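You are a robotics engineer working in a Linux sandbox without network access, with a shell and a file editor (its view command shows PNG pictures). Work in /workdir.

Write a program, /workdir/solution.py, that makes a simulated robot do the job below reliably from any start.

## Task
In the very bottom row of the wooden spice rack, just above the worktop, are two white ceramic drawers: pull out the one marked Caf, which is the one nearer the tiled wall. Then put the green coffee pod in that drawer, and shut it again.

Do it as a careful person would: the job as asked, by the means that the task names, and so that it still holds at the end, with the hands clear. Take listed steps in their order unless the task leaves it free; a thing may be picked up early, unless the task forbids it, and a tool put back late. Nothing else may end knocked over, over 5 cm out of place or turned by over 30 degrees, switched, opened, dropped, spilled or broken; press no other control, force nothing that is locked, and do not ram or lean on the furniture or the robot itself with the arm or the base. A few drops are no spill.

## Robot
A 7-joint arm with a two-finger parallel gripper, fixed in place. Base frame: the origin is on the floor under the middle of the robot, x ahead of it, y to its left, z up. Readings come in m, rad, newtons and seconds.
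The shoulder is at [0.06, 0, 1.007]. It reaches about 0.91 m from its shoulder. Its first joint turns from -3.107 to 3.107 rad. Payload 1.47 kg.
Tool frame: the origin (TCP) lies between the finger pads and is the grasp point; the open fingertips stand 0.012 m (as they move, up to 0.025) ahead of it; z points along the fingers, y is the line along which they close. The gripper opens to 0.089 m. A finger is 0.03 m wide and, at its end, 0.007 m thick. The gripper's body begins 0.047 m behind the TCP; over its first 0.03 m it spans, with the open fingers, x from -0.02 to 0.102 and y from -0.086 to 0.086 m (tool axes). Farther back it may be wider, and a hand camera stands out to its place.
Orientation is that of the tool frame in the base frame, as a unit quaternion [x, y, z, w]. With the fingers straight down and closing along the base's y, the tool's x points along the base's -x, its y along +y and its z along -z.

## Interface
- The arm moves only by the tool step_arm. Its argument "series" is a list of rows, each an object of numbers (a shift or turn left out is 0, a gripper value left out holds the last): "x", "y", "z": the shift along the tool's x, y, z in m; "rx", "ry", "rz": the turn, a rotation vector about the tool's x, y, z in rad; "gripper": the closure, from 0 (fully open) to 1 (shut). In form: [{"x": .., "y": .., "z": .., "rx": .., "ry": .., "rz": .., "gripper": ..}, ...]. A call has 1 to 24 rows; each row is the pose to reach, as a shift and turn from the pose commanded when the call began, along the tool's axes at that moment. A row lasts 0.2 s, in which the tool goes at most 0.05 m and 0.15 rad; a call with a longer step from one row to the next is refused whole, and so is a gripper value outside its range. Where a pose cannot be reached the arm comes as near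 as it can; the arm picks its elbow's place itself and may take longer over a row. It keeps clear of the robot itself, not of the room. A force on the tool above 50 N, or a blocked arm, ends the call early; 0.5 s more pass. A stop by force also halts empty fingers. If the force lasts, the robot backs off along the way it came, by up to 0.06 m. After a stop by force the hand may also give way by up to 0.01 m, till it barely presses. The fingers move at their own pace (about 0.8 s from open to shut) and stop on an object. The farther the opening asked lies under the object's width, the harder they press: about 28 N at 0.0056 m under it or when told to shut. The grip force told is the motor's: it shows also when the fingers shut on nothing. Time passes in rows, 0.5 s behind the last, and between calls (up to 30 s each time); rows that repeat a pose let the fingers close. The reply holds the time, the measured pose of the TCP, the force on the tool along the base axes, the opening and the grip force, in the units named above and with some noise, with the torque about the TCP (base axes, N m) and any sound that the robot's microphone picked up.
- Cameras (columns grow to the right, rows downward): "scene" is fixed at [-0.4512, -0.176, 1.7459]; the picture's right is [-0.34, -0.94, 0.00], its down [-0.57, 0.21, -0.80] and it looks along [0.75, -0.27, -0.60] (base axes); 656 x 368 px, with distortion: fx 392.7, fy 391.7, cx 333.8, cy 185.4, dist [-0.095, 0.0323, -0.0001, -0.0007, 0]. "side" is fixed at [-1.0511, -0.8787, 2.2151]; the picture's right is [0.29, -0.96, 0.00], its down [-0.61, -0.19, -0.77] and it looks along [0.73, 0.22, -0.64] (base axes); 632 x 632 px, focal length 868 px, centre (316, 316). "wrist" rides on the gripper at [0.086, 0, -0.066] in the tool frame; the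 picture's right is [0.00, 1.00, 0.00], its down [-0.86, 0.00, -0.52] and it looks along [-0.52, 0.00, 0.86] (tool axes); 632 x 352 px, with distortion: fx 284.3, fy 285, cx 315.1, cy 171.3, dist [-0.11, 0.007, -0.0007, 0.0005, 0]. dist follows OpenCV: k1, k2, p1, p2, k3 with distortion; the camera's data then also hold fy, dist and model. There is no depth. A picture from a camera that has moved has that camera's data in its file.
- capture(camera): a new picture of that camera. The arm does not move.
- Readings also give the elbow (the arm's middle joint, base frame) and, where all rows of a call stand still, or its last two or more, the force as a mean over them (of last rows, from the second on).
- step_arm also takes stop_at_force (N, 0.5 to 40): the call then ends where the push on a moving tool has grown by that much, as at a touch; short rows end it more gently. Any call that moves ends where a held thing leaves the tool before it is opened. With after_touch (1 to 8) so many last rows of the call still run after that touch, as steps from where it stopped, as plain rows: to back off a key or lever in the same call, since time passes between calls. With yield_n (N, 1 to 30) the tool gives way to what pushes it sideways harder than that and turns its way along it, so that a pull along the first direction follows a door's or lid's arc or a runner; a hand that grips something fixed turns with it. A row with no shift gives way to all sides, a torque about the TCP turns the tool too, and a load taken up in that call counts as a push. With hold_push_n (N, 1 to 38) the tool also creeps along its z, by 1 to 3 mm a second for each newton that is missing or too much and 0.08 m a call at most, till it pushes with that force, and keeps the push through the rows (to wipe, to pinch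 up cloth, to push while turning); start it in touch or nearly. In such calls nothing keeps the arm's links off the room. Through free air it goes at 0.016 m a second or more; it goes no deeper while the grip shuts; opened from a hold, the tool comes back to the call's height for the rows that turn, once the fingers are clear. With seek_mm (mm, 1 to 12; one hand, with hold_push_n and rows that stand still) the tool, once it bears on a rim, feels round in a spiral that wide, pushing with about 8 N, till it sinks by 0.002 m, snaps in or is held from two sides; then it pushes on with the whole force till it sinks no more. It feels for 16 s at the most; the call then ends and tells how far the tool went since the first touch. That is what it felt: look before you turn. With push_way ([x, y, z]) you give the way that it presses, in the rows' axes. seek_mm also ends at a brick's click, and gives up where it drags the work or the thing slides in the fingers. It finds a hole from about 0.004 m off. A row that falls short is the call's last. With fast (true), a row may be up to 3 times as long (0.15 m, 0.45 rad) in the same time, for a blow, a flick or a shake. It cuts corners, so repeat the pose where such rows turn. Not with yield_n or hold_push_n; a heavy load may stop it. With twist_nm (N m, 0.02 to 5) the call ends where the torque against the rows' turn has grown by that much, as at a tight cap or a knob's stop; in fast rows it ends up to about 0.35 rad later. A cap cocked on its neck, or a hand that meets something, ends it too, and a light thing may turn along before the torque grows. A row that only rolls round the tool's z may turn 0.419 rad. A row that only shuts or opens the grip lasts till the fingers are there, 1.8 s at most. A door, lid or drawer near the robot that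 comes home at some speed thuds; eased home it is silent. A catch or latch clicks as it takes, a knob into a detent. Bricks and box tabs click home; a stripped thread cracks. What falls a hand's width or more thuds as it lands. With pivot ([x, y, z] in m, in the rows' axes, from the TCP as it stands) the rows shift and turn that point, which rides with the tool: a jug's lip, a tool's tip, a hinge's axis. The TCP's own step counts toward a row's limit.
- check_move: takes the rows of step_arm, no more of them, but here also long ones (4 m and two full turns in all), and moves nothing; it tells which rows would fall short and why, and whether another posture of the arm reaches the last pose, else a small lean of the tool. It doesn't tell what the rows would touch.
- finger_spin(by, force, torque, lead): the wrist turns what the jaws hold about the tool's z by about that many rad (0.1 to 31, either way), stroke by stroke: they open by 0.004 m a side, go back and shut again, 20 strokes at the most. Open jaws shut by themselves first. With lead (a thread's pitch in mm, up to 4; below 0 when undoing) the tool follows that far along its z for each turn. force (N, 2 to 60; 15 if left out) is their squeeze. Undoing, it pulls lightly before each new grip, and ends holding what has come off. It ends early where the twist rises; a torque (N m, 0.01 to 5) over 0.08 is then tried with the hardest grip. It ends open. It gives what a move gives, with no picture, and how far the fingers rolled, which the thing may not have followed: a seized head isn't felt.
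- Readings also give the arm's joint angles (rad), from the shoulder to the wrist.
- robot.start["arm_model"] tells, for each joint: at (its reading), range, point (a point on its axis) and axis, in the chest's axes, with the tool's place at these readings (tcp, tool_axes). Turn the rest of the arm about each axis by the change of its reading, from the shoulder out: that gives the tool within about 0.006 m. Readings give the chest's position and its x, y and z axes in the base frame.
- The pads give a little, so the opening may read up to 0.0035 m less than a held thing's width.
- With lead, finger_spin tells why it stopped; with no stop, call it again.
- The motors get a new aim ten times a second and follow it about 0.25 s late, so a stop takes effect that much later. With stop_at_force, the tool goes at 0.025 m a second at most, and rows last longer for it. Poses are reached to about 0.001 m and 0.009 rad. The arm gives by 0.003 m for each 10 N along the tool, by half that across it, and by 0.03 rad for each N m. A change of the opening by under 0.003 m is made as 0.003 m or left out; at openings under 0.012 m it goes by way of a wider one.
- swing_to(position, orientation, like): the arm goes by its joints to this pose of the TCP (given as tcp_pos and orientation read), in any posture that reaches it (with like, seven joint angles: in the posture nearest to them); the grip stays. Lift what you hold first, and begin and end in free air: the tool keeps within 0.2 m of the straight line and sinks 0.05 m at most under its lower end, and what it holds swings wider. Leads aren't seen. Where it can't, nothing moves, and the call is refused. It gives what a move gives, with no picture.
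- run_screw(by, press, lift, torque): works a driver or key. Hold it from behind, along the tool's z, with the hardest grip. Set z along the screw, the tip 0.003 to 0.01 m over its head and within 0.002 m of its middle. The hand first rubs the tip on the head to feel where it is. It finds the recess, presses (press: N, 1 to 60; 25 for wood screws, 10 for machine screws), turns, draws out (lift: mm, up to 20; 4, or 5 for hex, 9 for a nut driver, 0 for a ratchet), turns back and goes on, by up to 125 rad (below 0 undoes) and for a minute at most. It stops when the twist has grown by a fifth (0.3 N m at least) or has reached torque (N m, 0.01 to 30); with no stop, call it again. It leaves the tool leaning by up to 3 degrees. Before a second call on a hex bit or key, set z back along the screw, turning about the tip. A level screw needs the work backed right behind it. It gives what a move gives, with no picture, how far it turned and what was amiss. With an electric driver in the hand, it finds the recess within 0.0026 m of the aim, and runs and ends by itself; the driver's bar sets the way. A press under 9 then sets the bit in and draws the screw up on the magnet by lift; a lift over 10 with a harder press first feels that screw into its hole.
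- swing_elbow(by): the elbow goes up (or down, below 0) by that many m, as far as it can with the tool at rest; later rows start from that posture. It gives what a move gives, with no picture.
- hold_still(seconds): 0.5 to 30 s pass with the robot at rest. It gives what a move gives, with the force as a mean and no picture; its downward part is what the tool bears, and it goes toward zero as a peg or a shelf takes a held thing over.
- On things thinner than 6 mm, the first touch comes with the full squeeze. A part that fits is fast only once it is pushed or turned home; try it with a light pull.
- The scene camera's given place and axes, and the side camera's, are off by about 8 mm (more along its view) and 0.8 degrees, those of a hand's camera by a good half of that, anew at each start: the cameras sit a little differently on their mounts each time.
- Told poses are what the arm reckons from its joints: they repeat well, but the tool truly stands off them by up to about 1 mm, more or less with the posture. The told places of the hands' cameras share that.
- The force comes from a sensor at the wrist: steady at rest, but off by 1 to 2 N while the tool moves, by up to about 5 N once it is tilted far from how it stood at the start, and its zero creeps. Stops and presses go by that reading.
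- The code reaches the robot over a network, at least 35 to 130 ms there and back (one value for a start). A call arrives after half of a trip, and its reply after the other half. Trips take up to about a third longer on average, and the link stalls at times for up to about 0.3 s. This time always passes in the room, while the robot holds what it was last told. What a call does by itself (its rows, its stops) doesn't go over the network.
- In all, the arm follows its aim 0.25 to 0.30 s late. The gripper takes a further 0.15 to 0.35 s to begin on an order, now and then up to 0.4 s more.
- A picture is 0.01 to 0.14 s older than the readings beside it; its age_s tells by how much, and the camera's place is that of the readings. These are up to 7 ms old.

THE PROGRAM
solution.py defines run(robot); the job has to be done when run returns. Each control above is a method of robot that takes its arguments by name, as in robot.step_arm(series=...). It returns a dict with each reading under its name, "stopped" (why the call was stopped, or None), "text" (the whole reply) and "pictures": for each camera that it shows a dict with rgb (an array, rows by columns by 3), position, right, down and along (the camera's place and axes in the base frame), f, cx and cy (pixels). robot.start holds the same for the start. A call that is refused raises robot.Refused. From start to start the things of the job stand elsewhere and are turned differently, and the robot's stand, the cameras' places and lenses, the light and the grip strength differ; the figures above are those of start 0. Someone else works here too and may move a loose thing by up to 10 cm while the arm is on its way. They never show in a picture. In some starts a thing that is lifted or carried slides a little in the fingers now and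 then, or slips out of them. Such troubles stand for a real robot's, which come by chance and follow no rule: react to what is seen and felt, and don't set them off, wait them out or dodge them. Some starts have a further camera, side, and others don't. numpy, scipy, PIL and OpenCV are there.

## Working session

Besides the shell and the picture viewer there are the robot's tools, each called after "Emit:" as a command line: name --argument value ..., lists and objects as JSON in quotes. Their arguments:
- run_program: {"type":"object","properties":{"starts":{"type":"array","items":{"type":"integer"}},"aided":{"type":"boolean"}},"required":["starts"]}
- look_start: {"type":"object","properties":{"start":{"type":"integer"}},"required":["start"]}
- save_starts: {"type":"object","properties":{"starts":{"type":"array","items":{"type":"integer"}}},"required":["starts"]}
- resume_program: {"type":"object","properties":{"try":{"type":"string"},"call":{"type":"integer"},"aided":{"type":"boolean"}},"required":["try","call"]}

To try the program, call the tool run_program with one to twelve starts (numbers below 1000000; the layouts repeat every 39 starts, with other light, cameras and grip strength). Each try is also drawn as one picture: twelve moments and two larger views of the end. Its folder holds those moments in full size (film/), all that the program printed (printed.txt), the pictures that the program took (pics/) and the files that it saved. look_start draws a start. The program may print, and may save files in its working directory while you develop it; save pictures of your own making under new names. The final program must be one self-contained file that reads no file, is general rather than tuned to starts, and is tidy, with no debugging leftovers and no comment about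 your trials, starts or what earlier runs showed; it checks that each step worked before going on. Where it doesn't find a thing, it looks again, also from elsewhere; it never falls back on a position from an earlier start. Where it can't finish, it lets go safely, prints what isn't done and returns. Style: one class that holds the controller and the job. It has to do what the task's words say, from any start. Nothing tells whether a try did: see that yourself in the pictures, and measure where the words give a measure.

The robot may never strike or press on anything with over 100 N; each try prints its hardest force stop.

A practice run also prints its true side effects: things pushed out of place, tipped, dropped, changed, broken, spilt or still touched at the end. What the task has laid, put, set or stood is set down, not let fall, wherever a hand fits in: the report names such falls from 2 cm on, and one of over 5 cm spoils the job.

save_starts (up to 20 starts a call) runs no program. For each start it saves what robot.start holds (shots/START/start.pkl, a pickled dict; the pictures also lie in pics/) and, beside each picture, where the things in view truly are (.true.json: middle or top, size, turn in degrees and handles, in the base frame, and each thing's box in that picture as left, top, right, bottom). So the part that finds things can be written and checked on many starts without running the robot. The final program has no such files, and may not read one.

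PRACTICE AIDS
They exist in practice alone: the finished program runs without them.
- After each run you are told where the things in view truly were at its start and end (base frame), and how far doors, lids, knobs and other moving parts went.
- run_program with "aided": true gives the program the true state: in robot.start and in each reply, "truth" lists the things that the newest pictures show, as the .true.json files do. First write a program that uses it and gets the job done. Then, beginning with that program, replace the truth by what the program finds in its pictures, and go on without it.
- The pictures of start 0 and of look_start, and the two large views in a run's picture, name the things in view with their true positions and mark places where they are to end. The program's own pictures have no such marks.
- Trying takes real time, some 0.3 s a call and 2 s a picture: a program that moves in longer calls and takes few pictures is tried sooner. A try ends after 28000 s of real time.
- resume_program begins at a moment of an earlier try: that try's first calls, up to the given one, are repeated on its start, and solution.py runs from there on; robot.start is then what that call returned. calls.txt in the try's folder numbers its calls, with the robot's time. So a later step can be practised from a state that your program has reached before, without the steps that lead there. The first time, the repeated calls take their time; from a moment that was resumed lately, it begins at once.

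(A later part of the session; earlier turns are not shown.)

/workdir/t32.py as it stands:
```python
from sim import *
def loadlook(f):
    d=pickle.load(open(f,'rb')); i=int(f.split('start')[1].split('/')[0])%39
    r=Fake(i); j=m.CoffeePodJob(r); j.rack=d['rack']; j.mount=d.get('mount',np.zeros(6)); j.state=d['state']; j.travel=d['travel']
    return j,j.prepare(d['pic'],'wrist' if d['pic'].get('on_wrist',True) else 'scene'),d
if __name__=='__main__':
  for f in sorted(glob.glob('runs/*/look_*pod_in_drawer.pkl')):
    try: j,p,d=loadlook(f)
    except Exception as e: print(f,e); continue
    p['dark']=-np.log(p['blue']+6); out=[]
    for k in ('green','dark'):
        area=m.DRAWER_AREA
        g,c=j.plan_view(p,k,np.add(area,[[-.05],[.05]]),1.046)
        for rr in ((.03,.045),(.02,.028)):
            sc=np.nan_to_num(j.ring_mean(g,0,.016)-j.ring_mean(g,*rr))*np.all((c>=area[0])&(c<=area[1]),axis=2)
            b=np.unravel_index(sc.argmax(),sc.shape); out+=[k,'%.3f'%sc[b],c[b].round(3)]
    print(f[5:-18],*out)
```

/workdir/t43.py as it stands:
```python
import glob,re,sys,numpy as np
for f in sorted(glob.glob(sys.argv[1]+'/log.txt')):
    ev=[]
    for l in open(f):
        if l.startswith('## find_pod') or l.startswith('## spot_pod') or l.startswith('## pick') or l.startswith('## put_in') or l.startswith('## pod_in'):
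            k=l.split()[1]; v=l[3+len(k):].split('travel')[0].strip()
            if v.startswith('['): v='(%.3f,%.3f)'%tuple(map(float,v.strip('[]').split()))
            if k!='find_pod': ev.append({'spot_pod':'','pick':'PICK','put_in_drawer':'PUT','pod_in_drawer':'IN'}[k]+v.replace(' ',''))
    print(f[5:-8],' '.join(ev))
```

Emit:
run_program --starts '[280,283,290,291,296,300,301,286,276,277,297,302]'

```text
start 280: the program ran to its end; ended at 148 s after 87 calls; force stops 0; side effects: none; picture: runs/025_start280/film.png
truly, at the start (base frame, m): ceramic drawer marked Caf middle [0.742, -0.248, 1.069], slid to 0.0 (shut 0.0, open 0.085); coffee pod middle [0.307, -0.254, 0.932], turned 137.0 degrees; microwave timer dial middle [0.59, 0.137, 1.351], turned to -0.0 degrees (shut 0.0, open 300.0); ceramic drawer marked Cumin middle [0.601, -0.108, 1.413], slid to 0.0 (shut 0.0, open 0.085); spice jar middle [0.58, -0.12, 1.182], turned -49.0 degrees; microwave power dial middle [0.59, 0.137, 1.466], turned to 180.0 degrees (shut 0.0, open 180.0); spice jar middle [0.615, -0.082, 1.182], turned -48.0 degrees; oven temperature dial middle [0.592, 0.169, 1.129], turned to 0.0 degrees (shut 0.0, open 260.0); spice jar middle [0.625, -0.161, 1.182], turned -50.0 degrees; ceramic drawer marked Sauge middle [0.656, -0.163, 1.413], slid to 0.0 (shut 0.0, open 0.085); spice jar middle [0.663, -0.129, 1.182], turned -32.0 degrees; ceramic drawer marked Sel middle [0.629, -0.135, 1.534], slid to 0.0 (shut 0.0, open 0.085); ceramic drawer marked Th middle [0.629, -0.135, 1.069], slid to 0.0 (shut 0.0, open 0.085); spice jar middle [0.668, -0.21, 1.182], turned -50.0 degrees; spice jar middle [0.706, -0.172, 1.182], turned -53.0 degrees
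truly, at the end (base frame, m): ceramic drawer marked Caf middle [0.742, -0.248, 1.069], slid to -0.0 (shut 0.0, open 0.085); coffee pod middle [0.785, -0.271, 1.047], turned 93.0 degrees; spice jar middle [0.58, -0.12, 1.182], turned -49.0 degrees; spice jar middle [0.625, -0.161, 1.182], turned -50.0 degrees; spice jar middle [0.668, -0.21, 1.182], turned -50.0 degrees; dishwasher tablet middle [0.391, -0.532, 0.928], turned -143.0 degrees; ceramic drawer marked Th middle [0.629, -0.135, 1.069], slid to 0.0 (shut 0.0, open 0.085); spice jar middle [0.615, -0.082, 1.182], turned -48.0 degrees; spice jar middle [0.714, -0.254, 1.182], turned -57.0 degrees; spice jar middle [0.663, -0.129, 1.182], turned -32.0 degrees; dishwasher tablet middle [0.373, -0.578, 0.928], turned -124.0 degrees; spice jar middle [0.706, -0.172, 1.182], turned -53.0 degrees; dishwasher tablet middle [0.327, -0.595, 0.928], turned -142.0 degrees; ceramic drawer marked Cumin middle [0.601, -0.108, 1.413], slid to 0.0 (shut 0.0, open 0.085); spice jar middle [0.759, -0.293, 1.182], turned -58.0 degrees; ceramic drawer marked Sauge middle [0.656, -0.163, 1.413], slid to 0.0 (shut 0.0, open 0.085)
truly, parts that move: ceramic drawer marked Caf slides from 0 (shut) to 85 (open) mm: 0 at the start, 0 to 85 on the way, -0 at the end; microwave timer dial turns from 0 (shut) to 300 (open) degrees: -0 at the start, -0 to -0 on the way, -0 at the end; ceramic drawer marked Cumin slides from 0 (shut) to 85 (open) mm: 0 at the start, 0 to 0 on the way, 0 at the end; microwave power dial turns from 0 (shut) to 180 (open) degrees: 180 at the start, 180 to 180 on the way, 180 at the end; oven temperature dial turns from 0 (shut) to 260 (open) degrees: 0 at the start, 0 to 0 on the way, 0 at the end; ceramic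 drawer marked Sauge slides from 0 (shut) to 85 (open) mm: 0 at the start, 0 to 0 on the way, 0 at the end; ceramic drawer marked Sel slides from 0 (shut) to 85 (open) mm: 0 at the start, 0 to 0 on the way, 0 at the end; ceramic drawer marked Th slides from 0 (shut) to 85 (open) mm: 0 at the start, 0 to 0 on the way, 0 at the end
RACK middle [ 0.7412 -0.2492] yaw 44.89

start 283: the program ran to its end; ended at 147 s after 91 calls; force stops 0; side effects: none; picture: runs/025_start283/film.png
truly, at the start (base frame, m): ceramic drawer marked Caf middle [0.499, -0.6, 1.069], slid to 0.0 (shut 0.0, open 0.085); coffee pod middle [0.046, -0.357, 0.932], turned -81.0 degrees
truly, at the end (base frame, m): ceramic drawer marked Caf middle [0.499, -0.6, 1.069], slid to -0.0 (shut 0.0, open 0.085); coffee pod middle [0.514, -0.641, 1.047], turned -60.0 degrees; spice jar middle [0.475, -0.395, 1.182], turned -94.0 degrees; spice jar middle [0.478, -0.456, 1.182], turned -95.0 degrees; spice jar middle [0.474, -0.521, 1.182], turned -95.0 degrees; dishwasher tablet middle [0.05, -0.568, 0.928], turned 172.0 degrees; spice jar middle [0.527, -0.393, 1.182], turned -93.0 degrees; ceramic drawer marked Th middle [0.499, -0.441, 1.069], slid to 0.0 (shut 0.0, open 0.085); spice jar middle [0.474, -0.585, 1.182], turned -103.0 degrees; spice jar middle [0.527, -0.46, 1.182], turned -77.0 degrees; spice jar middle [0.528, -0.521, 1.182], turned -98.0 degrees; dishwasher tablet middle [0.005, -0.588, 0.928], turned -169.0 degrees; ceramic drawer marked Cumin middle [0.498, -0.401, 1.413], slid to 0.0 (shut 0.0, open 0.085); spice jar middle [0.479, -0.644, 1.182], turned -103.0 degrees; dishwasher tablet middle [-0.04, -0.568, 0.928], turned 173.0 degrees;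 ceramic drawer marked Sauge middle [0.498, -0.48, 1.413], slid to 0.0 (shut 0.0, open 0.085)
truly, parts that move: ceramic drawer marked Caf slides from 0 (shut) to 85 (open) mm: 0 at the start, 0 to 85 on the way, -0 at the end; ceramic drawer marked Sauge slides from 0 (shut) to 85 (open) mm: 0 at the start, 0 to 0 on the way, 0 at the end; ceramic drawer marked Cumin slides from 0 (shut) to 85 (open) mm: 0 at the start, 0 to 0 on the way, 0 at the end; ceramic drawer marked Th slides from 0 (shut) to 85 (open) mm: 0 at the start, 0 to 0 on the way, 0 at the end; ceramic drawer marked Tilleul slides from 0 (shut) to 85 (open) mm: 0 at the start, 0 to 0 on the way, 0 at the end; plate drawer slides from 0 (shut) to 410 (open) mm: 0 at the start, 0 to 0 on the way, 0 at the end
RACK middle [ 0.4975 -0.5993] yaw 0.06

start 290: the program ran to its end; ended at 169 s after 105 calls; force stops 0; side effects: none; picture: runs/025_start290/film.png
truly, at the start (base frame, m): ceramic drawer marked Caf middle [0.812, -0.247, 1.069], slid to 0.0 (shut 0.0, open 0.085); coffee pod middle [0.317, -0.426, 0.932], turned 38.0 degrees; microwave timer dial middle [0.661, 0.137, 1.351], turned to -0.0 degrees (shut 0.0, open 300.0); spice jar middle [0.651, -0.12, 1.182], turned -49.0 degrees; microwave power dial middle [0.661, 0.137, 1.466], turned to 180.0 degrees (shut 0.0, open 180.0); ceramic drawer marked Cumin middle [0.671, -0.108, 1.413], slid to 0.0 (shut 0.0, open 0.085); spice jar middle [0.686, -0.082, 1.182], turned -48.0 degrees; oven temperature dial middle [0.662, 0.17, 1.129], turned to 0.0 degrees (shut 0.0, open 260.0); spice jar middle [0.696, -0.161, 1.182], turned -50.0 degrees
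truly, at the end (base frame, m): ceramic drawer marked Caf middle [0.812, -0.247, 1.069], slid to -0.0 (shut 0.0, open 0.085); coffee pod middle [0.855, -0.261, 1.047], turned 88.0 degrees; spice jar middle [0.651, -0.12, 1.182], turned -49.0 degrees; spice jar middle [0.696, -0.161, 1.182], turned -50.0 degrees; spice jar middle [0.739, -0.209, 1.182], turned -50.0 degrees; dishwasher tablet middle [0.473, -0.544, 0.928], turned -143.0 degrees; spice jar middle [0.784, -0.254, 1.182], turned -57.0 degrees; ceramic drawer marked Th middle [0.7, -0.135, 1.069], slid to 0.0 (shut 0.0, open 0.085); spice jar middle [0.686, -0.082, 1.182], turned -48.0 degrees; spice jar middle [0.733, -0.129, 1.182], turned -32.0 degrees; spice jar middle [0.777, -0.172, 1.182], turned -53.0 degrees; dishwasher tablet middle [0.456, -0.59, 0.928], turned -124.0 degrees; ceramic drawer marked Cumin middle [0.671, -0.108, 1.413], slid to 0.0 (shut 0.0, open 0.085); spice jar middle [0.829, -0.293, 1.182], turned -58.0 degrees; dishwasher tablet middle [0.41, -0.607, 0.928], turned -142.0 degrees; ceramic drawer marked Sauge middle [0.727, -0.163, 1.413], slid to 0.0 (shut 0.0, open 0.085)
truly, parts that move: ceramic drawer marked Caf slides from 0 (shut) to 85 (open) mm: 0 at the start, 0 to 85 on the way, -0 at the end; microwave timer dial turns from 0 (shut) to 300 (open) degrees: -0 at the start, -0 to -0 on the way, -0 at the end; microwave power dial turns from 0 (shut) to 180 (open) degrees: 180 at the start, 180 to 180 on the way, 180 at the end; ceramic drawer marked Cumin slides from 0 (shut) to 85 (open) mm: 0 at the start, 0 to 0 on the way, 0 at the end; oven temperature dial turns from 0 (shut) to 260 (open) degrees: 0 at the start, 0 to 0 on the way, 0 at the end; ceramic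 drawer marked Sauge slides from 0 (shut) to 85 (open) mm: 0 at the start, 0 to 0 on the way, 0 at the end; ceramic drawer marked Sel slides from 0 (shut) to 85 (open) mm: 0 at the start, 0 to 0 on the way, 0 at the end; ceramic drawer marked Th slides from 0 (shut) to 85 (open) mm: 0 at the start, 0 to 0 on the way, 0 at the end
RACK middle [ 0.8134 -0.2479] yaw 45.34

start 291: the program ran to its end; ended at 145 s after 85 calls; force stops 0; side effects: none; picture: runs/025_start291/film.png
truly, at the start (base frame, m): ceramic drawer marked Caf middle [0.777, -0.212, 1.069], slid to 0.0 (shut 0.0, open 0.085); coffee pod middle [0.465, -0.2, 0.932], turned -78.0 degrees; spice jar middle [0.615, -0.085, 1.182], turned -49.0 degrees; ceramic drawer marked Cumin middle [0.636, -0.072, 1.413], slid to 0.0 (shut 0.0, open 0.085); spice jar middle [0.651, -0.047, 1.182], turned -48.0 degrees; spice jar middle [0.66, -0.125, 1.182], turned -50.0 degrees; ceramic drawer marked Sauge middle [0.692, -0.128, 1.413], slid to 0.0 (shut 0.0, open 0.085); spice jar middle [0.698, -0.094, 1.182], turned -32.0 degrees; ceramic drawer marked Sel middle [0.664, -0.1, 1.534], slid to 0.0 (shut 0.0, open 0.085); spice jar middle [0.704, -0.174, 1.182], turned -50.0 degrees; ceramic drawer marked Th middle [0.664, -0.1, 1.069], slid to 0.0 (shut 0.0, open 0.085)
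truly, at the end (base frame, m): ceramic drawer marked Caf middle [0.777, -0.212, 1.069], slid to -0.0 (shut 0.0, open 0.085); coffee pod middle [0.818, -0.232, 1.047], turned -101.0 degrees; spice jar middle [0.615, -0.085, 1.182], turned -49.0 degrees; spice jar middle [0.66, -0.125, 1.182], turned -50.0 degrees; spice jar middle [0.704, -0.174, 1.182], turned -50.0 degrees; spice jar middle [0.651, -0.047, 1.182], turned -48.0 degrees; ceramic drawer marked Th middle [0.664, -0.1, 1.069], slid to 0.0 (shut 0.0, open 0.085); spice jar middle [0.749, -0.219, 1.182], turned -57.0 degrees; dishwasher tablet middle [0.517, -0.487, 0.928], turned -143.0 degrees; spice jar middle [0.698, -0.094, 1.182], turned -32.0 degrees; spice jar middle [0.742, -0.137, 1.182], turned -53.0 degrees; dishwasher tablet middle [0.499, -0.533, 0.928], turned -124.0 degrees; dishwasher tablet middle [0.453, -0.551, 0.928], turned -142.0 degrees; ceramic drawer marked Cumin middle [0.636, -0.072, 1.413], slid to 0.0 (shut 0.0, open 0.085); spice jar middle [0.794, -0.257, 1.182], turned -58.0 degrees; ceramic drawer marked Sauge middle [0.692, -0.128, 1.413], slid to 0.0 (shut 0.0, open 0.085)
truly, parts that move: ceramic drawer marked Caf slides from 0 (shut) to 85 (open) mm: 0 at the start, 0 to 85 on the way, -0 at the end; ceramic drawer marked Cumin slides from 0 (shut) to 85 (open) mm: 0 at the start, 0 to 0 on the way, 0 at the end; ceramic drawer marked Sauge slides from 0 (shut) to 85 (open) mm: 0 at the start, 0 to 0 on the way, 0 at the end; ceramic drawer marked Sel slides from 0 (shut) to 85 (open) mm: 0 at the start, 0 to 0 on the way, 0 at the end; ceramic drawer marked Th slides from 0 (shut) to 85 (open) mm: 0 at the start, 0 to 0 on the way, 0 at the end; ceramic drawer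 marked Tilleul slides from 0 (shut) to 85 (open) mm: 0 at the start, 0 to 0 on the way, 0 at the end; dishwasher program dial turns from 0 (shut) to 240 (open) degrees: 0 at the start, 0 to 0 on the way, 0 at the end
RACK middle [ 0.7756 -0.2127] yaw 45.01

start 296: the program ran to its end; ended at 147 s after 92 calls; force stops 0; side effects: none; picture: runs/025_start296/film.png
truly, at the start (base frame, m): ceramic drawer marked Caf middle [0.499, -0.6, 1.069], slid to 0.0 (shut 0.0, open 0.085); coffee pod middle [0.315, -0.307, 0.932], turned 31.0 degrees; spice jar middle [0.475, -0.395, 1.182], turned -94.0 degrees; ceramic drawer marked Cumin middle [0.498, -0.401, 1.413], slid to 0.0 (shut 0.0, open 0.085); spice jar middle [0.478, -0.456, 1.182], turned -95.0 degrees; spice jar middle [0.527, -0.393, 1.182], turned -93.0 degrees; ceramic drawer marked Sauge middle [0.498, -0.48, 1.413], slid to 0.0 (shut 0.0, open 0.085); spice jar middle [0.474, -0.521, 1.182], turned -95.0 degrees; spice jar middle [0.527, -0.46, 1.182], turned -77.0 degrees; ceramic drawer marked Sel middle [0.499, -0.441, 1.534], slid to 0.0 (shut 0.0, open 0.085); ceramic drawer marked Th middle [0.499, -0.441, 1.069], slid to 0.0 (shut 0.0, open 0.085)
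truly, at the end (base frame, m): ceramic drawer marked Caf middle [0.499, -0.6, 1.069], slid to 0.0 (shut 0.0, open 0.085); coffee pod middle [0.52, -0.64, 1.047], turned -1.0 degrees; spice jar middle [0.475, -0.395, 1.182], turned -94.0 degrees; spice jar middle [0.478, -0.456, 1.182], turned -95.0 degrees; spice jar middle [0.474, -0.521, 1.182], turned -95.0 degrees; dishwasher tablet middle [0.153, -0.61, 0.928], turned 172.0 degrees; spice jar middle [0.474, -0.585, 1.182], turned -103.0 degrees; ceramic drawer marked Th middle [0.499, -0.441, 1.069], slid to 0.0 (shut 0.0, open 0.085); spice jar middle [0.527, -0.393, 1.182], turned -93.0 degrees; spice jar middle [0.527, -0.46, 1.182], turned -77.0 degrees; dishwasher tablet middle [0.063, -0.61, 0.928], turned 173.0 degrees; dishwasher tablet middle [0.108, -0.63, 0.928], turned -169.0 degrees; spice jar middle [0.528, -0.521, 1.182], turned -98.0 degrees; ceramic drawer marked Cumin middle [0.498, -0.401, 1.413], slid to 0.0 (shut 0.0, open 0.085); spice jar middle [0.479, -0.644, 1.182], turned -103.0 degrees; ceramic drawer marked Sauge middle [0.498, -0.48, 1.413], slid to 0.0 (shut 0.0, open 0.085)
truly, parts that move: ceramic drawer marked Caf slides from 0 (shut) to 85 (open) mm: 0 at the start, 0 to 85 on the way, 0 at the end; ceramic drawer marked Cumin slides from 0 (shut) to 85 (open) mm: 0 at the start, 0 to 0 on the way, 0 at the end; ceramic drawer marked Sauge slides from 0 (shut) to 85 (open) mm: 0 at the start, 0 to 0 on the way, 0 at the end; ceramic drawer marked Sel slides from 0 (shut) to 85 (open) mm: 0 at the start, 0 to 0 on the way, 0 at the end; ceramic drawer marked Th slides from 0 (shut) to 85 (open) mm: 0 at the start, 0 to 0 on the way, 0 at the end; ceramic drawer marked Tilleul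 slides from 0 (shut) to 85 (open) mm: 0 at the start, 0 to 0 on the way, 0 at the end; oven temperature dial turns from 0 (shut) to 260 (open) degrees: 0 at the start, 0 to 0 on the way, 0 at the end
RACK middle [ 0.4986 -0.6008] yaw 0.46

start 300: the program ran to its end; ended at 145 s after 87 calls; force stops 0; side effects: none; picture: runs/025_start300/film.png
truly, at the start (base frame, m): ceramic drawer marked Caf middle [0.777, -0.212, 1.069], slid to 0.0 (shut 0.0, open 0.085); coffee pod middle [0.445, -0.322, 0.932], turned 171.0 degrees; spice jar middle [0.615, -0.085, 1.182], turned -49.0 degrees; ceramic drawer marked Cumin middle [0.636, -0.072, 1.413], slid to 0.0 (shut 0.0, open 0.085); spice jar middle [0.66, -0.125, 1.182], turned -50.0 degrees; spice jar middle [0.651, -0.047, 1.182], turned -48.0 degrees
truly, at the end (base frame, m): ceramic drawer marked Caf middle [0.777, -0.212, 1.069], slid to 0.0 (shut 0.0, open 0.085); coffee pod middle [0.816, -0.224, 1.047], turned 134.0 degrees; spice jar middle [0.615, -0.085, 1.182], turned -49.0 degrees; spice jar middle [0.66, -0.125, 1.182], turned -50.0 degrees; spice jar middle [0.704, -0.174, 1.182], turned -50.0 degrees; spice jar middle [0.651, -0.047, 1.182], turned -48.0 degrees; ceramic drawer marked Th middle [0.664, -0.1, 1.069], slid to 0.0 (shut 0.0, open 0.085); dishwasher tablet middle [0.439, -0.51, 0.928], turned -143.0 degrees; spice jar middle [0.749, -0.219, 1.182], turned -57.0 degrees; spice jar middle [0.698, -0.094, 1.182], turned -32.0 degrees; spice jar middle [0.742, -0.137, 1.182], turned -53.0 degrees; dishwasher tablet middle [0.422, -0.556, 0.928], turned -124.0 degrees; ceramic drawer marked Cumin middle [0.636, -0.072, 1.413], slid to 0.0 (shut 0.0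, open 0.085); spice jar middle [0.794, -0.257, 1.182], turned -58.0 degrees; ceramic drawer marked Sauge middle [0.692, -0.128, 1.413], slid to 0.0 (shut 0.0, open 0.085); dishwasher tablet middle [0.376, -0.573, 0.928], turned -142.0 degrees
truly, parts that move: ceramic drawer marked Caf slides from 0 (shut) to 85 (open) mm: 0 at the start, 0 to 85 on the way, 0 at the end; ceramic drawer marked Cumin slides from 0 (shut) to 85 (open) mm: 0 at the start, 0 to 0 on the way, 0 at the end; ceramic drawer marked Sauge slides from 0 (shut) to 85 (open) mm: 0 at the start, 0 to 0 on the way, 0 at the end; ceramic drawer marked Th slides from 0 (shut) to 85 (open) mm: 0 at the start, 0 to 0 on the way, 0 at the end; ceramic drawer marked Tilleul slides from 0 (shut) to 85 (open) mm: 0 at the start, 0 to 0 on the way, 0 at the end; ceramic drawer marked Sel slides from 0 (shut) to 85 (open) mm: 0 at the start, 0 to 0 on the way, 0 at the end
RACK middle [ 0.776  -0.2135] yaw 44.85

start 301: the program ran to its end; ended at 144 s after 91 calls; force stops 0; side effects: none; picture: runs/025_start301/film.png
truly, at the start (base frame, m): ceramic drawer marked Caf middle [0.499, -0.6, 1.069], slid to 0.0 (shut 0.0, open 0.085); coffee pod middle [0.119, -0.355, 0.932], turned 140.0 degrees; spice jar middle [0.475, -0.395, 1.182], turned -94.0 degrees; ceramic drawer marked Cumin middle [0.499, -0.401, 1.413], slid to 0.0 (shut 0.0, open 0.085); spice jar middle [0.527, -0.393, 1.182], turned -93.0 degrees; spice jar middle [0.478, -0.456, 1.182], turned -95.0 degrees; microwave timer dial middle [0.665, -0.22, 1.351], turned to -0.0 degrees (shut 0.0, open 300.0); ceramic drawer marked Sauge middle [0.499, -0.48, 1.413], slid to 0.0 (shut 0.0, open 0.085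); spice jar middle [0.527, -0.46, 1.182], turned -77.0 degrees; ceramic drawer marked Sel middle [0.499, -0.441, 1.534], slid to 0.0 (shut 0.0, open 0.085); microwave power dial middle [0.665, -0.22, 1.466], turned to 180.0 degrees (shut 0.0, open 180.0); spice jar middle [0.474, -0.521, 1.182], turned -95.0 degrees; ceramic drawer marked Th middle [0.499, -0.441, 1.069], slid to 0.0 (shut 0.0, open 0.085)
truly, at the end (base frame, m): ceramic drawer marked Caf middle [0.499, -0.6, 1.069], slid to 0.0 (shut 0.0, open 0.085); coffee pod middle [0.517, -0.64, 1.047], turned 105.0 degrees; spice jar middle [0.475, -0.395, 1.182], turned -94.0 degrees; spice jar middle [0.478, -0.456, 1.182], turned -95.0 degrees; spice jar middle [0.474, -0.521, 1.182], turned -95.0 degrees; dishwasher tablet middle [0.142, -0.61, 0.928], turned 172.0 degrees; ceramic drawer marked Th middle [0.499, -0.441, 1.069], slid to 0.0 (shut 0.0, open 0.085); spice jar middle [0.527, -0.393, 1.182], turned -93.0 degrees; spice jar middle [0.475, -0.585, 1.182], turned -102.0 degrees; spice jar middle [0.527, -0.46, 1.182], turned -77.0 degrees; dishwasher tablet middle [0.097, -0.63, 0.928], turned -169.0 degrees; dishwasher tablet middle [0.052, -0.61, 0.928], turned 173.0 degrees; spice jar middle [0.528, -0.521, 1.182], turned -98.0 degrees; ceramic drawer marked Cumin middle [0.499, -0.401, 1.413], slid to 0.0 (shut 0.0, open 0.085); spice jar middle [0.479, -0.644, 1.182], turned -103.0 degrees; ceramic drawer marked Sauge middle [0.499, -0.48, 1.413], slid to 0.0 (shut 0.0, open 0.085)
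truly, parts that move: ceramic drawer marked Caf slides from 0 (shut) to 85 (open) mm: 0 at the start, 0 to 85 on the way, 0 at the end; ceramic drawer marked Cumin slides from 0 (shut) to 85 (open) mm: 0 at the start, 0 to 0 on the way, 0 at the end; microwave timer dial turns from 0 (shut) to 300 (open) degrees: -0 at the start, -0 to -0 on the way, -0 at the end; ceramic drawer marked Sauge slides from 0 (shut) to 85 (open) mm: 0 at the start, 0 to 0 on the way, 0 at the end; ceramic drawer marked Sel slides from 0 (shut) to 85 (open) mm: 0 at the start, 0 to 0 on the way, 0 at the end; microwave power dial turns from 0 (shut) to 180 (open) degrees: 180 at the start, 180 to 180 on the way, 180 at the end; ceramic drawer marked Th slides from 0 (shut) to 85 (open) mm: 0 at the start, 0 to 0 on the way, 0 at the end; ceramic drawer marked Tilleul slides from 0 (shut) to 85 (open) mm: 0 at the start, 0 to 0 on the way, 0 at the end
RACK middle [ 0.4978 -0.6011] yaw 0.05

start 286: the program ran to its end; ended at 145 s after 92 calls; force stops 0; side effects: none; picture: runs/025_start286/film.png
truly, at the start (base frame, m): ceramic drawer marked Caf middle [0.499, -0.6, 1.069], slid to 0.0 (shut 0.0, open 0.085); coffee pod middle [0.199, -0.407, 0.932], turned 112.0 degrees; microwave timer dial middle [0.664, -0.221, 1.351], turned to -0.0 degrees (shut 0.0, open 300.0); ceramic drawer marked Cumin middle [0.498, -0.401, 1.413], slid to 0.0 (shut 0.0, open 0.085); spice jar middle [0.475, -0.395, 1.182], turned -94.0 degrees; microwave power dial middle [0.664, -0.221, 1.466], turned to 180.0 degrees (shut 0.0, open 180.0); spice jar middle [0.527, -0.393, 1.182], turned -93.0 degrees; spice jar middle [0.478, -0.456, 1.182], turned -95.0 degrees
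truly, at the end (base frame, m): ceramic drawer marked Caf middle [0.499, -0.6, 1.069], slid to -0.0 (shut 0.0, open 0.085); coffee pod middle [0.522, -0.642, 1.047], turned 94.0 degrees; spice jar middle [0.475, -0.395, 1.182], turned -94.0 degrees; spice jar middle [0.478, -0.456, 1.182], turned -95.0 degrees; spice jar middle [0.474, -0.521, 1.182], turned -95.0 degrees; dishwasher tablet middle [0.167, -0.61, 0.928], turned 172.0 degrees; ceramic drawer marked Th middle [0.499, -0.441, 1.069], slid to 0.0 (shut 0.0, open 0.085); spice jar middle [0.527, -0.393, 1.182], turned -93.0 degrees; spice jar middle [0.474, -0.585, 1.182], turned -103.0 degrees; spice jar middle [0.527, -0.46, 1.182], turned -77.0 degrees; dishwasher tablet middle [0.077, -0.61, 0.928], turned 173.0 degrees; dishwasher tablet middle [0.122, -0.63, 0.928], turned -169.0 degrees; spice jar middle [0.528, -0.521, 1.182], turned -98.0 degrees; ceramic drawer marked Cumin middle [0.498, -0.401, 1.413], slid to 0.0 (shut 0.0, open 0.085); spice jar middle [0.479, -0.644, 1.182], turned -103.0 degrees; ceramic drawer marked Sauge middle [0.498, -0.48, 1.413], slid to 0.0 (shut 0.0, open 0.085)
truly, parts that move: ceramic drawer marked Caf slides from 0 (shut) to 85 (open) mm: 0 at the start, 0 to 85 on the way, -0 at the end; microwave timer dial turns from 0 (shut) to 300 (open) degrees: -0 at the start, -0 to -0 on the way, -0 at the end; ceramic drawer marked Cumin slides from 0 (shut) to 85 (open) mm: 0 at the start, 0 to 0 on the way, 0 at the end; microwave power dial turns from 0 (shut) to 180 (open) degrees: 180 at the start, 180 to 180 on the way, 180 at the end; ceramic drawer marked Sauge slides from 0 (shut) to 85 (open) mm: 0 at the start, 0 to 0 on the way, 0 at the end; ceramic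 drawer marked Th slides from 0 (shut) to 85 (open) mm: 0 at the start, 0 to 0 on the way, 0 at the end; ceramic drawer marked Tilleul slides from 0 (shut) to 85 (open) mm: 0 at the start, 0 to 0 on the way, 0 at the end
RACK middle [ 0.4988 -0.6006] yaw 0.17

start 276: the program ran to its end; ended at 166 s after 107 calls; force stops 0; side effects: none; picture: runs/025_start276/film.png
truly, at the start (base frame, m): ceramic drawer marked Caf middle [0.499, -0.6, 1.069], slid to 0.0 (shut 0.0, open 0.085); coffee pod middle [0.269, -0.435, 0.932], turned -171.0 degrees; spice jar middle [0.475, -0.395, 1.182], turned -94.0 degrees; ceramic drawer marked Cumin middle [0.498, -0.401, 1.413], slid to 0.0 (shut 0.0, open 0.085); spice jar middle [0.478, -0.456, 1.182], turned -95.0 degrees; spice jar middle [0.527, -0.393, 1.182], turned -93.0 degrees; ceramic drawer marked Sauge middle [0.498, -0.48, 1.413], slid to 0.0 (shut 0.0, open 0.085); spice jar middle [0.527, -0.46, 1.182], turned -77.0 degrees; spice jar middle [0.474, -0.521, 1.182], turned -95.0 degrees; ceramic drawer marked Sel middle [0.499, -0.441, 1.534], slid to 0.0 (shut 0.0, open 0.085); ceramic drawer marked Th middle [0.499, -0.441, 1.069], slid to 0.0 (shut 0.0, open 0.085); spice jar middle [0.528, -0.521, 1.182], turned -98.0 degrees
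truly, at the end (base frame, m): ceramic drawer marked Caf middle [0.499, -0.6, 1.069], slid to -0.0 (shut 0.0, open 0.085); coffee pod middle [0.517, -0.641, 1.047], turned 166.0 degrees; spice jar middle [0.475, -0.395, 1.182], turned -94.0 degrees; spice jar middle [0.478, -0.456, 1.182], turned -95.0 degrees; spice jar middle [0.474, -0.521, 1.182], turned -95.0 degrees; dishwasher tablet middle [0.144, -0.61, 0.928], turned 172.0 degrees; ceramic drawer marked Th middle [0.499, -0.441, 1.069], slid to 0.0 (shut 0.0, open 0.085); spice jar middle [0.527, -0.393, 1.182], turned -93.0 degrees; spice jar middle [0.474, -0.585, 1.182], turned -103.0 degrees; spice jar middle [0.527, -0.46, 1.182], turned -77.0 degrees; dishwasher tablet middle [0.099, -0.63, 0.928], turned -169.0 degrees; dishwasher tablet middle [0.054, -0.61, 0.928], turned 173.0 degrees; spice jar middle [0.528, -0.521, 1.182], turned -98.0 degrees; ceramic drawer marked Cumin middle [0.498, -0.401, 1.413], slid to 0.0 (shut 0.0, open 0.085); spice jar middle [0.479, -0.644, 1.182], turned -103.0 degrees; ceramic drawer marked Sauge middle [0.498, -0.48, 1.413], slid to 0.0 (shut 0.0, open 0.085)
truly, parts that move: ceramic drawer marked Caf slides from 0 (shut) to 85 (open) mm: 0 at the start, 0 to 85 on the way, -0 at the end; ceramic drawer marked Cumin slides from 0 (shut) to 85 (open) mm: 0 at the start, 0 to 0 on the way, 0 at the end; ceramic drawer marked Sauge slides from 0 (shut) to 85 (open) mm: 0 at the start, 0 to 0 on the way, 0 at the end; ceramic drawer marked Sel slides from 0 (shut) to 85 (open) mm: 0 at the start, 0 to 0 on the way, 0 at the end; ceramic drawer marked Th slides from 0 (shut) to 85 (open) mm: 0 at the start, 0 to 0 on the way, 0 at the end; ceramic drawer marked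 Tilleul slides from 0 (shut) to 85 (open) mm: 0 at the start, 0 to 0 on the way, 0 at the end
RACK middle [ 0.4994 -0.598 ] yaw 0.25

start 277: the program ran to its end; ended at 150 s after 90 calls; force stops 0; side effects: none; picture: runs/025_start277/film.png
truly, at the start (base frame, m): ceramic drawer marked Caf middle [0.777, -0.212, 1.069], slid to 0.0 (shut 0.0, open 0.085); coffee pod middle [0.19, -0.349, 0.932], turned -167.0 degrees
truly, at the end (base frame, m): ceramic drawer marked Caf middle [0.777, -0.212, 1.069], slid to -0.0 (shut 0.0, open 0.085); coffee pod middle [0.815, -0.228, 1.047], turned 97.0 degrees; spice jar middle [0.615, -0.085, 1.182], turned -49.0 degrees; spice jar middle [0.66, -0.125, 1.182], turned -50.0 degrees; spice jar middle [0.704, -0.174, 1.182], turned -50.0 degrees; ceramic drawer marked Th middle [0.664, -0.1, 1.069], slid to 0.0 (shut 0.0, open 0.085); spice jar middle [0.651, -0.047, 1.182], turned -48.0 degrees; spice jar middle [0.749, -0.219, 1.182], turned -57.0 degrees; dishwasher tablet middle [0.443, -0.513, 0.928], turned -143.0 degrees; spice jar middle [0.698, -0.094, 1.182], turned -32.0 degrees; spice jar middle [0.742, -0.137, 1.182], turned -53.0 degrees; dishwasher tablet middle [0.425, -0.559, 0.928], turned -124.0 degrees; ceramic drawer marked Cumin middle [0.636, -0.072, 1.413], slid to 0.0 (shut 0.0, open 0.085); spice jar middle [0.794, -0.257, 1.182], turned -58.0 degrees; ceramic drawer marked Sauge middle [0.692, -0.128, 1.413], slid to 0.0 (shut 0.0, open 0.085); dishwasher tablet middle [0.379, -0.577, 0.928], turned -142.0 degrees
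truly, parts that move: ceramic drawer marked Caf slides from 0 (shut) to 85 (open) mm: 0 at the start, 0 to 85 on the way, -0 at the end; ceramic drawer marked Cumin slides from 0 (shut) to 85 (open) mm: 0 at the start, 0 to 0 on the way, 0 at the end; ceramic drawer marked Sauge slides from 0 (shut) to 85 (open) mm: 0 at the start, 0 to 0 on the way, 0 at the end; ceramic drawer marked Th slides from 0 (shut) to 85 (open) mm: 0 at the start, 0 to 0 on the way, 0 at the end; ceramic drawer marked Tilleul slides from 0 (shut) to 85 (open) mm: 0 at the start, 0 to 0 on the way, 0 at the end; plate drawer slides from 0 (shut) to 410 (open) mm: 0 at the start, 0 to 0 on the way, 0 at the end
RACK middle [ 0.7771 -0.2122] yaw 45.19

start 297: the program ran to its end; ended at 156 s after 94 calls; force stops 0; side effects: none; picture: runs/025_start297/film.png
truly, at the start (base frame, m): ceramic drawer marked Caf middle [0.142, 0.847, 1.069], slid to 0.0 (shut 0.0, open 0.085); coffee pod middle [0.257, 0.247, 0.932], turned -57.0 degrees; spice jar middle [0.015, 0.686, 1.182], turned 41.0 degrees; ceramic drawer marked Cumin middle [0.002, 0.707, 1.413], slid to 0.0 (shut 0.0, open 0.085); spice jar middle [0.055, 0.731, 1.182], turned 40.0 degrees; ceramic drawer marked Sauge middle [0.057, 0.762, 1.413], slid to 0.0 (shut 0.0, open 0.085)
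truly, at the end (base frame, m): ceramic drawer marked Caf middle [0.142, 0.847, 1.069], slid to -0.0 (shut 0.0, open 0.085); coffee pod middle [0.182, 0.844, 1.052], turned 92.0 degrees; spice jar middle [0.015, 0.686, 1.182], turned 41.0 degrees; spice jar middle [0.055, 0.731, 1.182], turned 40.0 degrees; spice jar middle [0.104, 0.774, 1.182], turned 40.0 degrees; spice jar middle [-0.024, 0.721, 1.182], turned 42.0 degrees; ceramic drawer marked Th middle [0.029, 0.735, 1.069], slid to 0.0 (shut 0.0, open 0.085); spice jar middle [0.149, 0.82, 1.182], turned 32.0 degrees; dishwasher tablet middle [0.441, 0.512, 0.928], turned -53.0 degrees; spice jar middle [0.023, 0.769, 1.182], turned 58.0 degrees; spice jar middle [0.066, 0.812, 1.182], turned 37.0 degrees; dishwasher tablet middle [0.487, 0.494, 0.928], turned -34.0 degrees; ceramic drawer marked Cumin middle [0.002, 0.707, 1.413], slid to 0.0 (shut 0.0, open 0.085); spice jar middle [0.187, 0.865, 1.182], turned 32.0 degrees; ceramic drawer marked Sauge middle [0.057, 0.762, 1.413], slid to 0.0 (shut 0.0, open 0.085); dishwasher tablet middle [0.505, 0.448, 0.928], turned -52.0 degrees
truly, parts that move: ceramic drawer marked Caf slides from 0 (shut) to 85 (open) mm: 0 at the start, 0 to 85 on the way, -0 at the end; ceramic drawer marked Cumin slides from 0 (shut) to 85 (open) mm: 0 at the start, 0 to 0 on the way, 0 at the end; ceramic drawer marked Sauge slides from 0 (shut) to 85 (open) mm: 0 at the start, 0 to 0 on the way, 0 at the end; ceramic drawer marked Th slides from 0 (shut) to 85 (open) mm: 0 at the start, 0 to 0 on the way, 0 at the end; ceramic drawer marked Sel slides from 0 (shut) to 85 (open) mm: 0 at the start, 0 to 0 on the way, 0 at the end; ceramic drawer marked Tilleul slides from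 0 (shut) to 85 (open) mm: 0 at the start, 0 to 0 on the way, 0 at the end; plate drawer slides from 0 (shut) to 410 (open) mm: 0 at the start, 0 to 0 on the way, 0 at the end
RACK middle [0.1408 0.8457] yaw 135.12

start 302: the program ran to its end; ended at 181 s after 113 calls; force stops 0; side effects: none; picture: runs/025_start302/film.png
truly, at the start (base frame, m): ceramic drawer marked Caf middle [0.499, -0.6, 1.069], slid to 0.0 (shut 0.0, open 0.085); coffee pod middle [0.36, -0.597, 0.932], turned 60.0 degrees; spice jar middle [0.475, -0.395, 1.182], turned -94.0 degrees; ceramic drawer marked Cumin middle [0.498, -0.401, 1.413], slid to 0.0 (shut 0.0, open 0.085); spice jar middle [0.478, -0.456, 1.182], turned -95.0 degrees; ceramic drawer marked Sauge middle [0.498, -0.48, 1.413], slid to 0.0 (shut 0.0, open 0.085); spice jar middle [0.527, -0.393, 1.182], turned -93.0 degrees; spice jar middle [0.474, -0.521, 1.182], turned -95.0 degrees; spice jar middle [0.527, -0.46, 1.182], turned -77.0 degrees; ceramic drawer marked Sel middle [0.499, -0.441, 1.534], slid to 0.0 (shut 0.0, open 0.085)
truly, at the end (base frame, m): ceramic drawer marked Caf middle [0.499, -0.6, 1.069], slid to -0.0 (shut 0.0, open 0.085); coffee pod middle [0.518, -0.642, 1.047], turned 46.0 degrees; spice jar middle [0.475, -0.395, 1.182], turned -94.0 degrees; spice jar middle [0.478, -0.456, 1.182], turned -95.0 degrees; spice jar middle [0.474, -0.521, 1.182], turned -95.0 degrees; dishwasher tablet middle [0.138, -0.61, 0.928], turned 172.0 degrees; ceramic drawer marked Th middle [0.499, -0.441, 1.069], slid to 0.0 (shut 0.0, open 0.085); spice jar middle [0.527, -0.393, 1.182], turned -93.0 degrees; spice jar middle [0.474, -0.585, 1.182], turned -103.0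 degrees; spice jar middle [0.527, -0.46, 1.182], turned -77.0 degrees; dishwasher tablet middle [0.093, -0.63, 0.928], turned -169.0 degrees; dishwasher tablet middle [0.048, -0.61, 0.928], turned 173.0 degrees; spice jar middle [0.528, -0.521, 1.182], turned -98.0 degrees; ceramic drawer marked Cumin middle [0.498, -0.401, 1.413], slid to 0.0 (shut 0.0, open 0.085); spice jar middle [0.479, -0.644, 1.182], turned -103.0 degrees; ceramic drawer marked Sauge middle [0.498, -0.48, 1.413], slid to 0.0 (shut 0.0, open 0.085)
truly, parts that move: ceramic drawer marked Caf slides from 0 (shut) to 85 (open) mm: 0 at the start, 0 to 85 on the way, -0 at the end; ceramic drawer marked Cumin slides from 0 (shut) to 85 (open) mm: 0 at the start, 0 to 0 on the way, 0 at the end; ceramic drawer marked Sauge slides from 0 (shut) to 85 (open) mm: 0 at the start, 0 to 0 on the way, 0 at the end; ceramic drawer marked Sel slides from 0 (shut) to 85 (open) mm: 0 at the start, 0 to 0 on the way, 0 at the end; ceramic drawer marked Th slides from 0 (shut) to 85 (open) mm: 0 at the start, 0 to 0 on the way, 0 at the end; ceramic drawer marked Tilleul slides from 0 (shut) to 85 (open) mm: 0 at the start, 0 to 0 on the way, 0 at the end
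RACK middle [ 0.4972 -0.6002] yaw 0.06
```

```bash
cd /workdir; python3 t43.py 'runs/025_*' | cut -c1-260; python3 t33.py 'runs/02[245]_*' 2>&1 | tail -8; cat t33.py | head -30
```

```text
025_start276 (-0.151,0.167) (-0.152,0.167) None PICKNone (-0.221,0.199) (-0.222,0.199) (-0.221,0.198) PICK(195,0) PUTTrue (0.010,-0.041) INTrue
025_start277 None (-0.433,0.319) (-0.433,0.319) (-0.433,0.322) PICK(255,0) PUTTrue (0.008,-0.037) INTrue
025_start280 (-0.234,0.301) (-0.237,0.302) (-0.235,0.302) PICK(195,0) PUTTrue (0.007,-0.047) INTrue
025_start283 (-0.372,0.242) (-0.374,0.244) (-0.373,0.242) PICK(135,0) PUTTrue (0.008,-0.041) INTrue
025_start286 (-0.221,0.194) (-0.223,0.194) (-0.221,0.194) PICK(195,0) PUTTrue (0.016,-0.043) INTrue
025_start290 (-0.396,0.226) (-0.399,0.228) (-0.399,0.230) PICKNone (-0.395,0.226) (-0.396,0.230) (-0.394,0.227) PICK(135,0) PUTTrue (0.011,-0.039) INTrue
025_start291 (-0.134,0.230) (-0.134,0.229) (-0.132,0.229) PICK(195,0) PUTTrue (0.009,-0.043) INTrue
025_start296 (-0.111,0.293) (-0.107,0.294) (-0.105,0.294) PICK(195,0) PUTTrue (0.012,-0.040) INTrue
025_start297 None (-0.425,0.342) (-0.429,0.341) (-0.428,0.341) PICK(195,0) PUTTrue (-0.025,-0.029) INTrue
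025_start300 (-0.234,0.158) (-0.235,0.158) (-0.233,0.160) PICK(195,0) PUTTrue (0.012,-0.035) INTrue
025_start301 (-0.300,0.245) (-0.302,0.246) (-0.300,0.246) PICK(195,0) PUTTrue (0.011,-0.039) INTrue
025_start302 (-0.062,0.005) (-0.062,0.003) (-0.061,0.001) PICK(120,-10) (-0.167,0.112) (-0.167,0.112) (-0.164,0.115) PICK(195,0) PUTTrue (0.011,-0.042) INTrue
from t32 import *
import sys
def scores(j,p,area,floor=.92):
    wider=np.add(area,[[-.05],[.05]]); g,c=j.plan_view(p,'green',wider,floor+.011)
    g=np.maximum(g,np.nanmedian(g))
    sc=np.nan_to_num(j.ring_mean(g,0,.016)-j.ring_mean(g,.03,.045))*(np.all((c>=area[0])&(c<=area[1]),axis=2)&np.isfinite(g))
    b=np.unravel_index(sc.argmax(),sc.shape); far=np.linalg.norm(c-c[b],axis=2)>.045; s2=sc*far; b2=np.unravel_index(s2.argmax(),sc.shape)
    return sc[b],c[b],s2[b2],c[b2]
if __name__=='__main__':
  for d in sorted(sum([glob.glob('runs/'+a) for a in sys.argv[1:]],[])):
    out=[]
    for f in sorted(glob.glob(d+'/look_*.pkl')):
        if 'find_pod' in f or 'pick' in f or 'near' in f:
            j,p,_=loadlook(f); a,b,c,e=scores(j,p,m.WORKTOP_AREA)
            out.append(f"{'F' if 'find' in f else 'p'}{a:.2f}/{c:.2f}"+(str(e.round(2)) if c>.06 else '')+(str(b.round(2)) if a<.12 else ''))
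        if 'in_drawer' in f:
            j,p,_=loadlook(f); out.append('D%.2f'%scores(j,p,m.DRAWER_AREA,1.035)[0])
    print(d[5:],*out)
```

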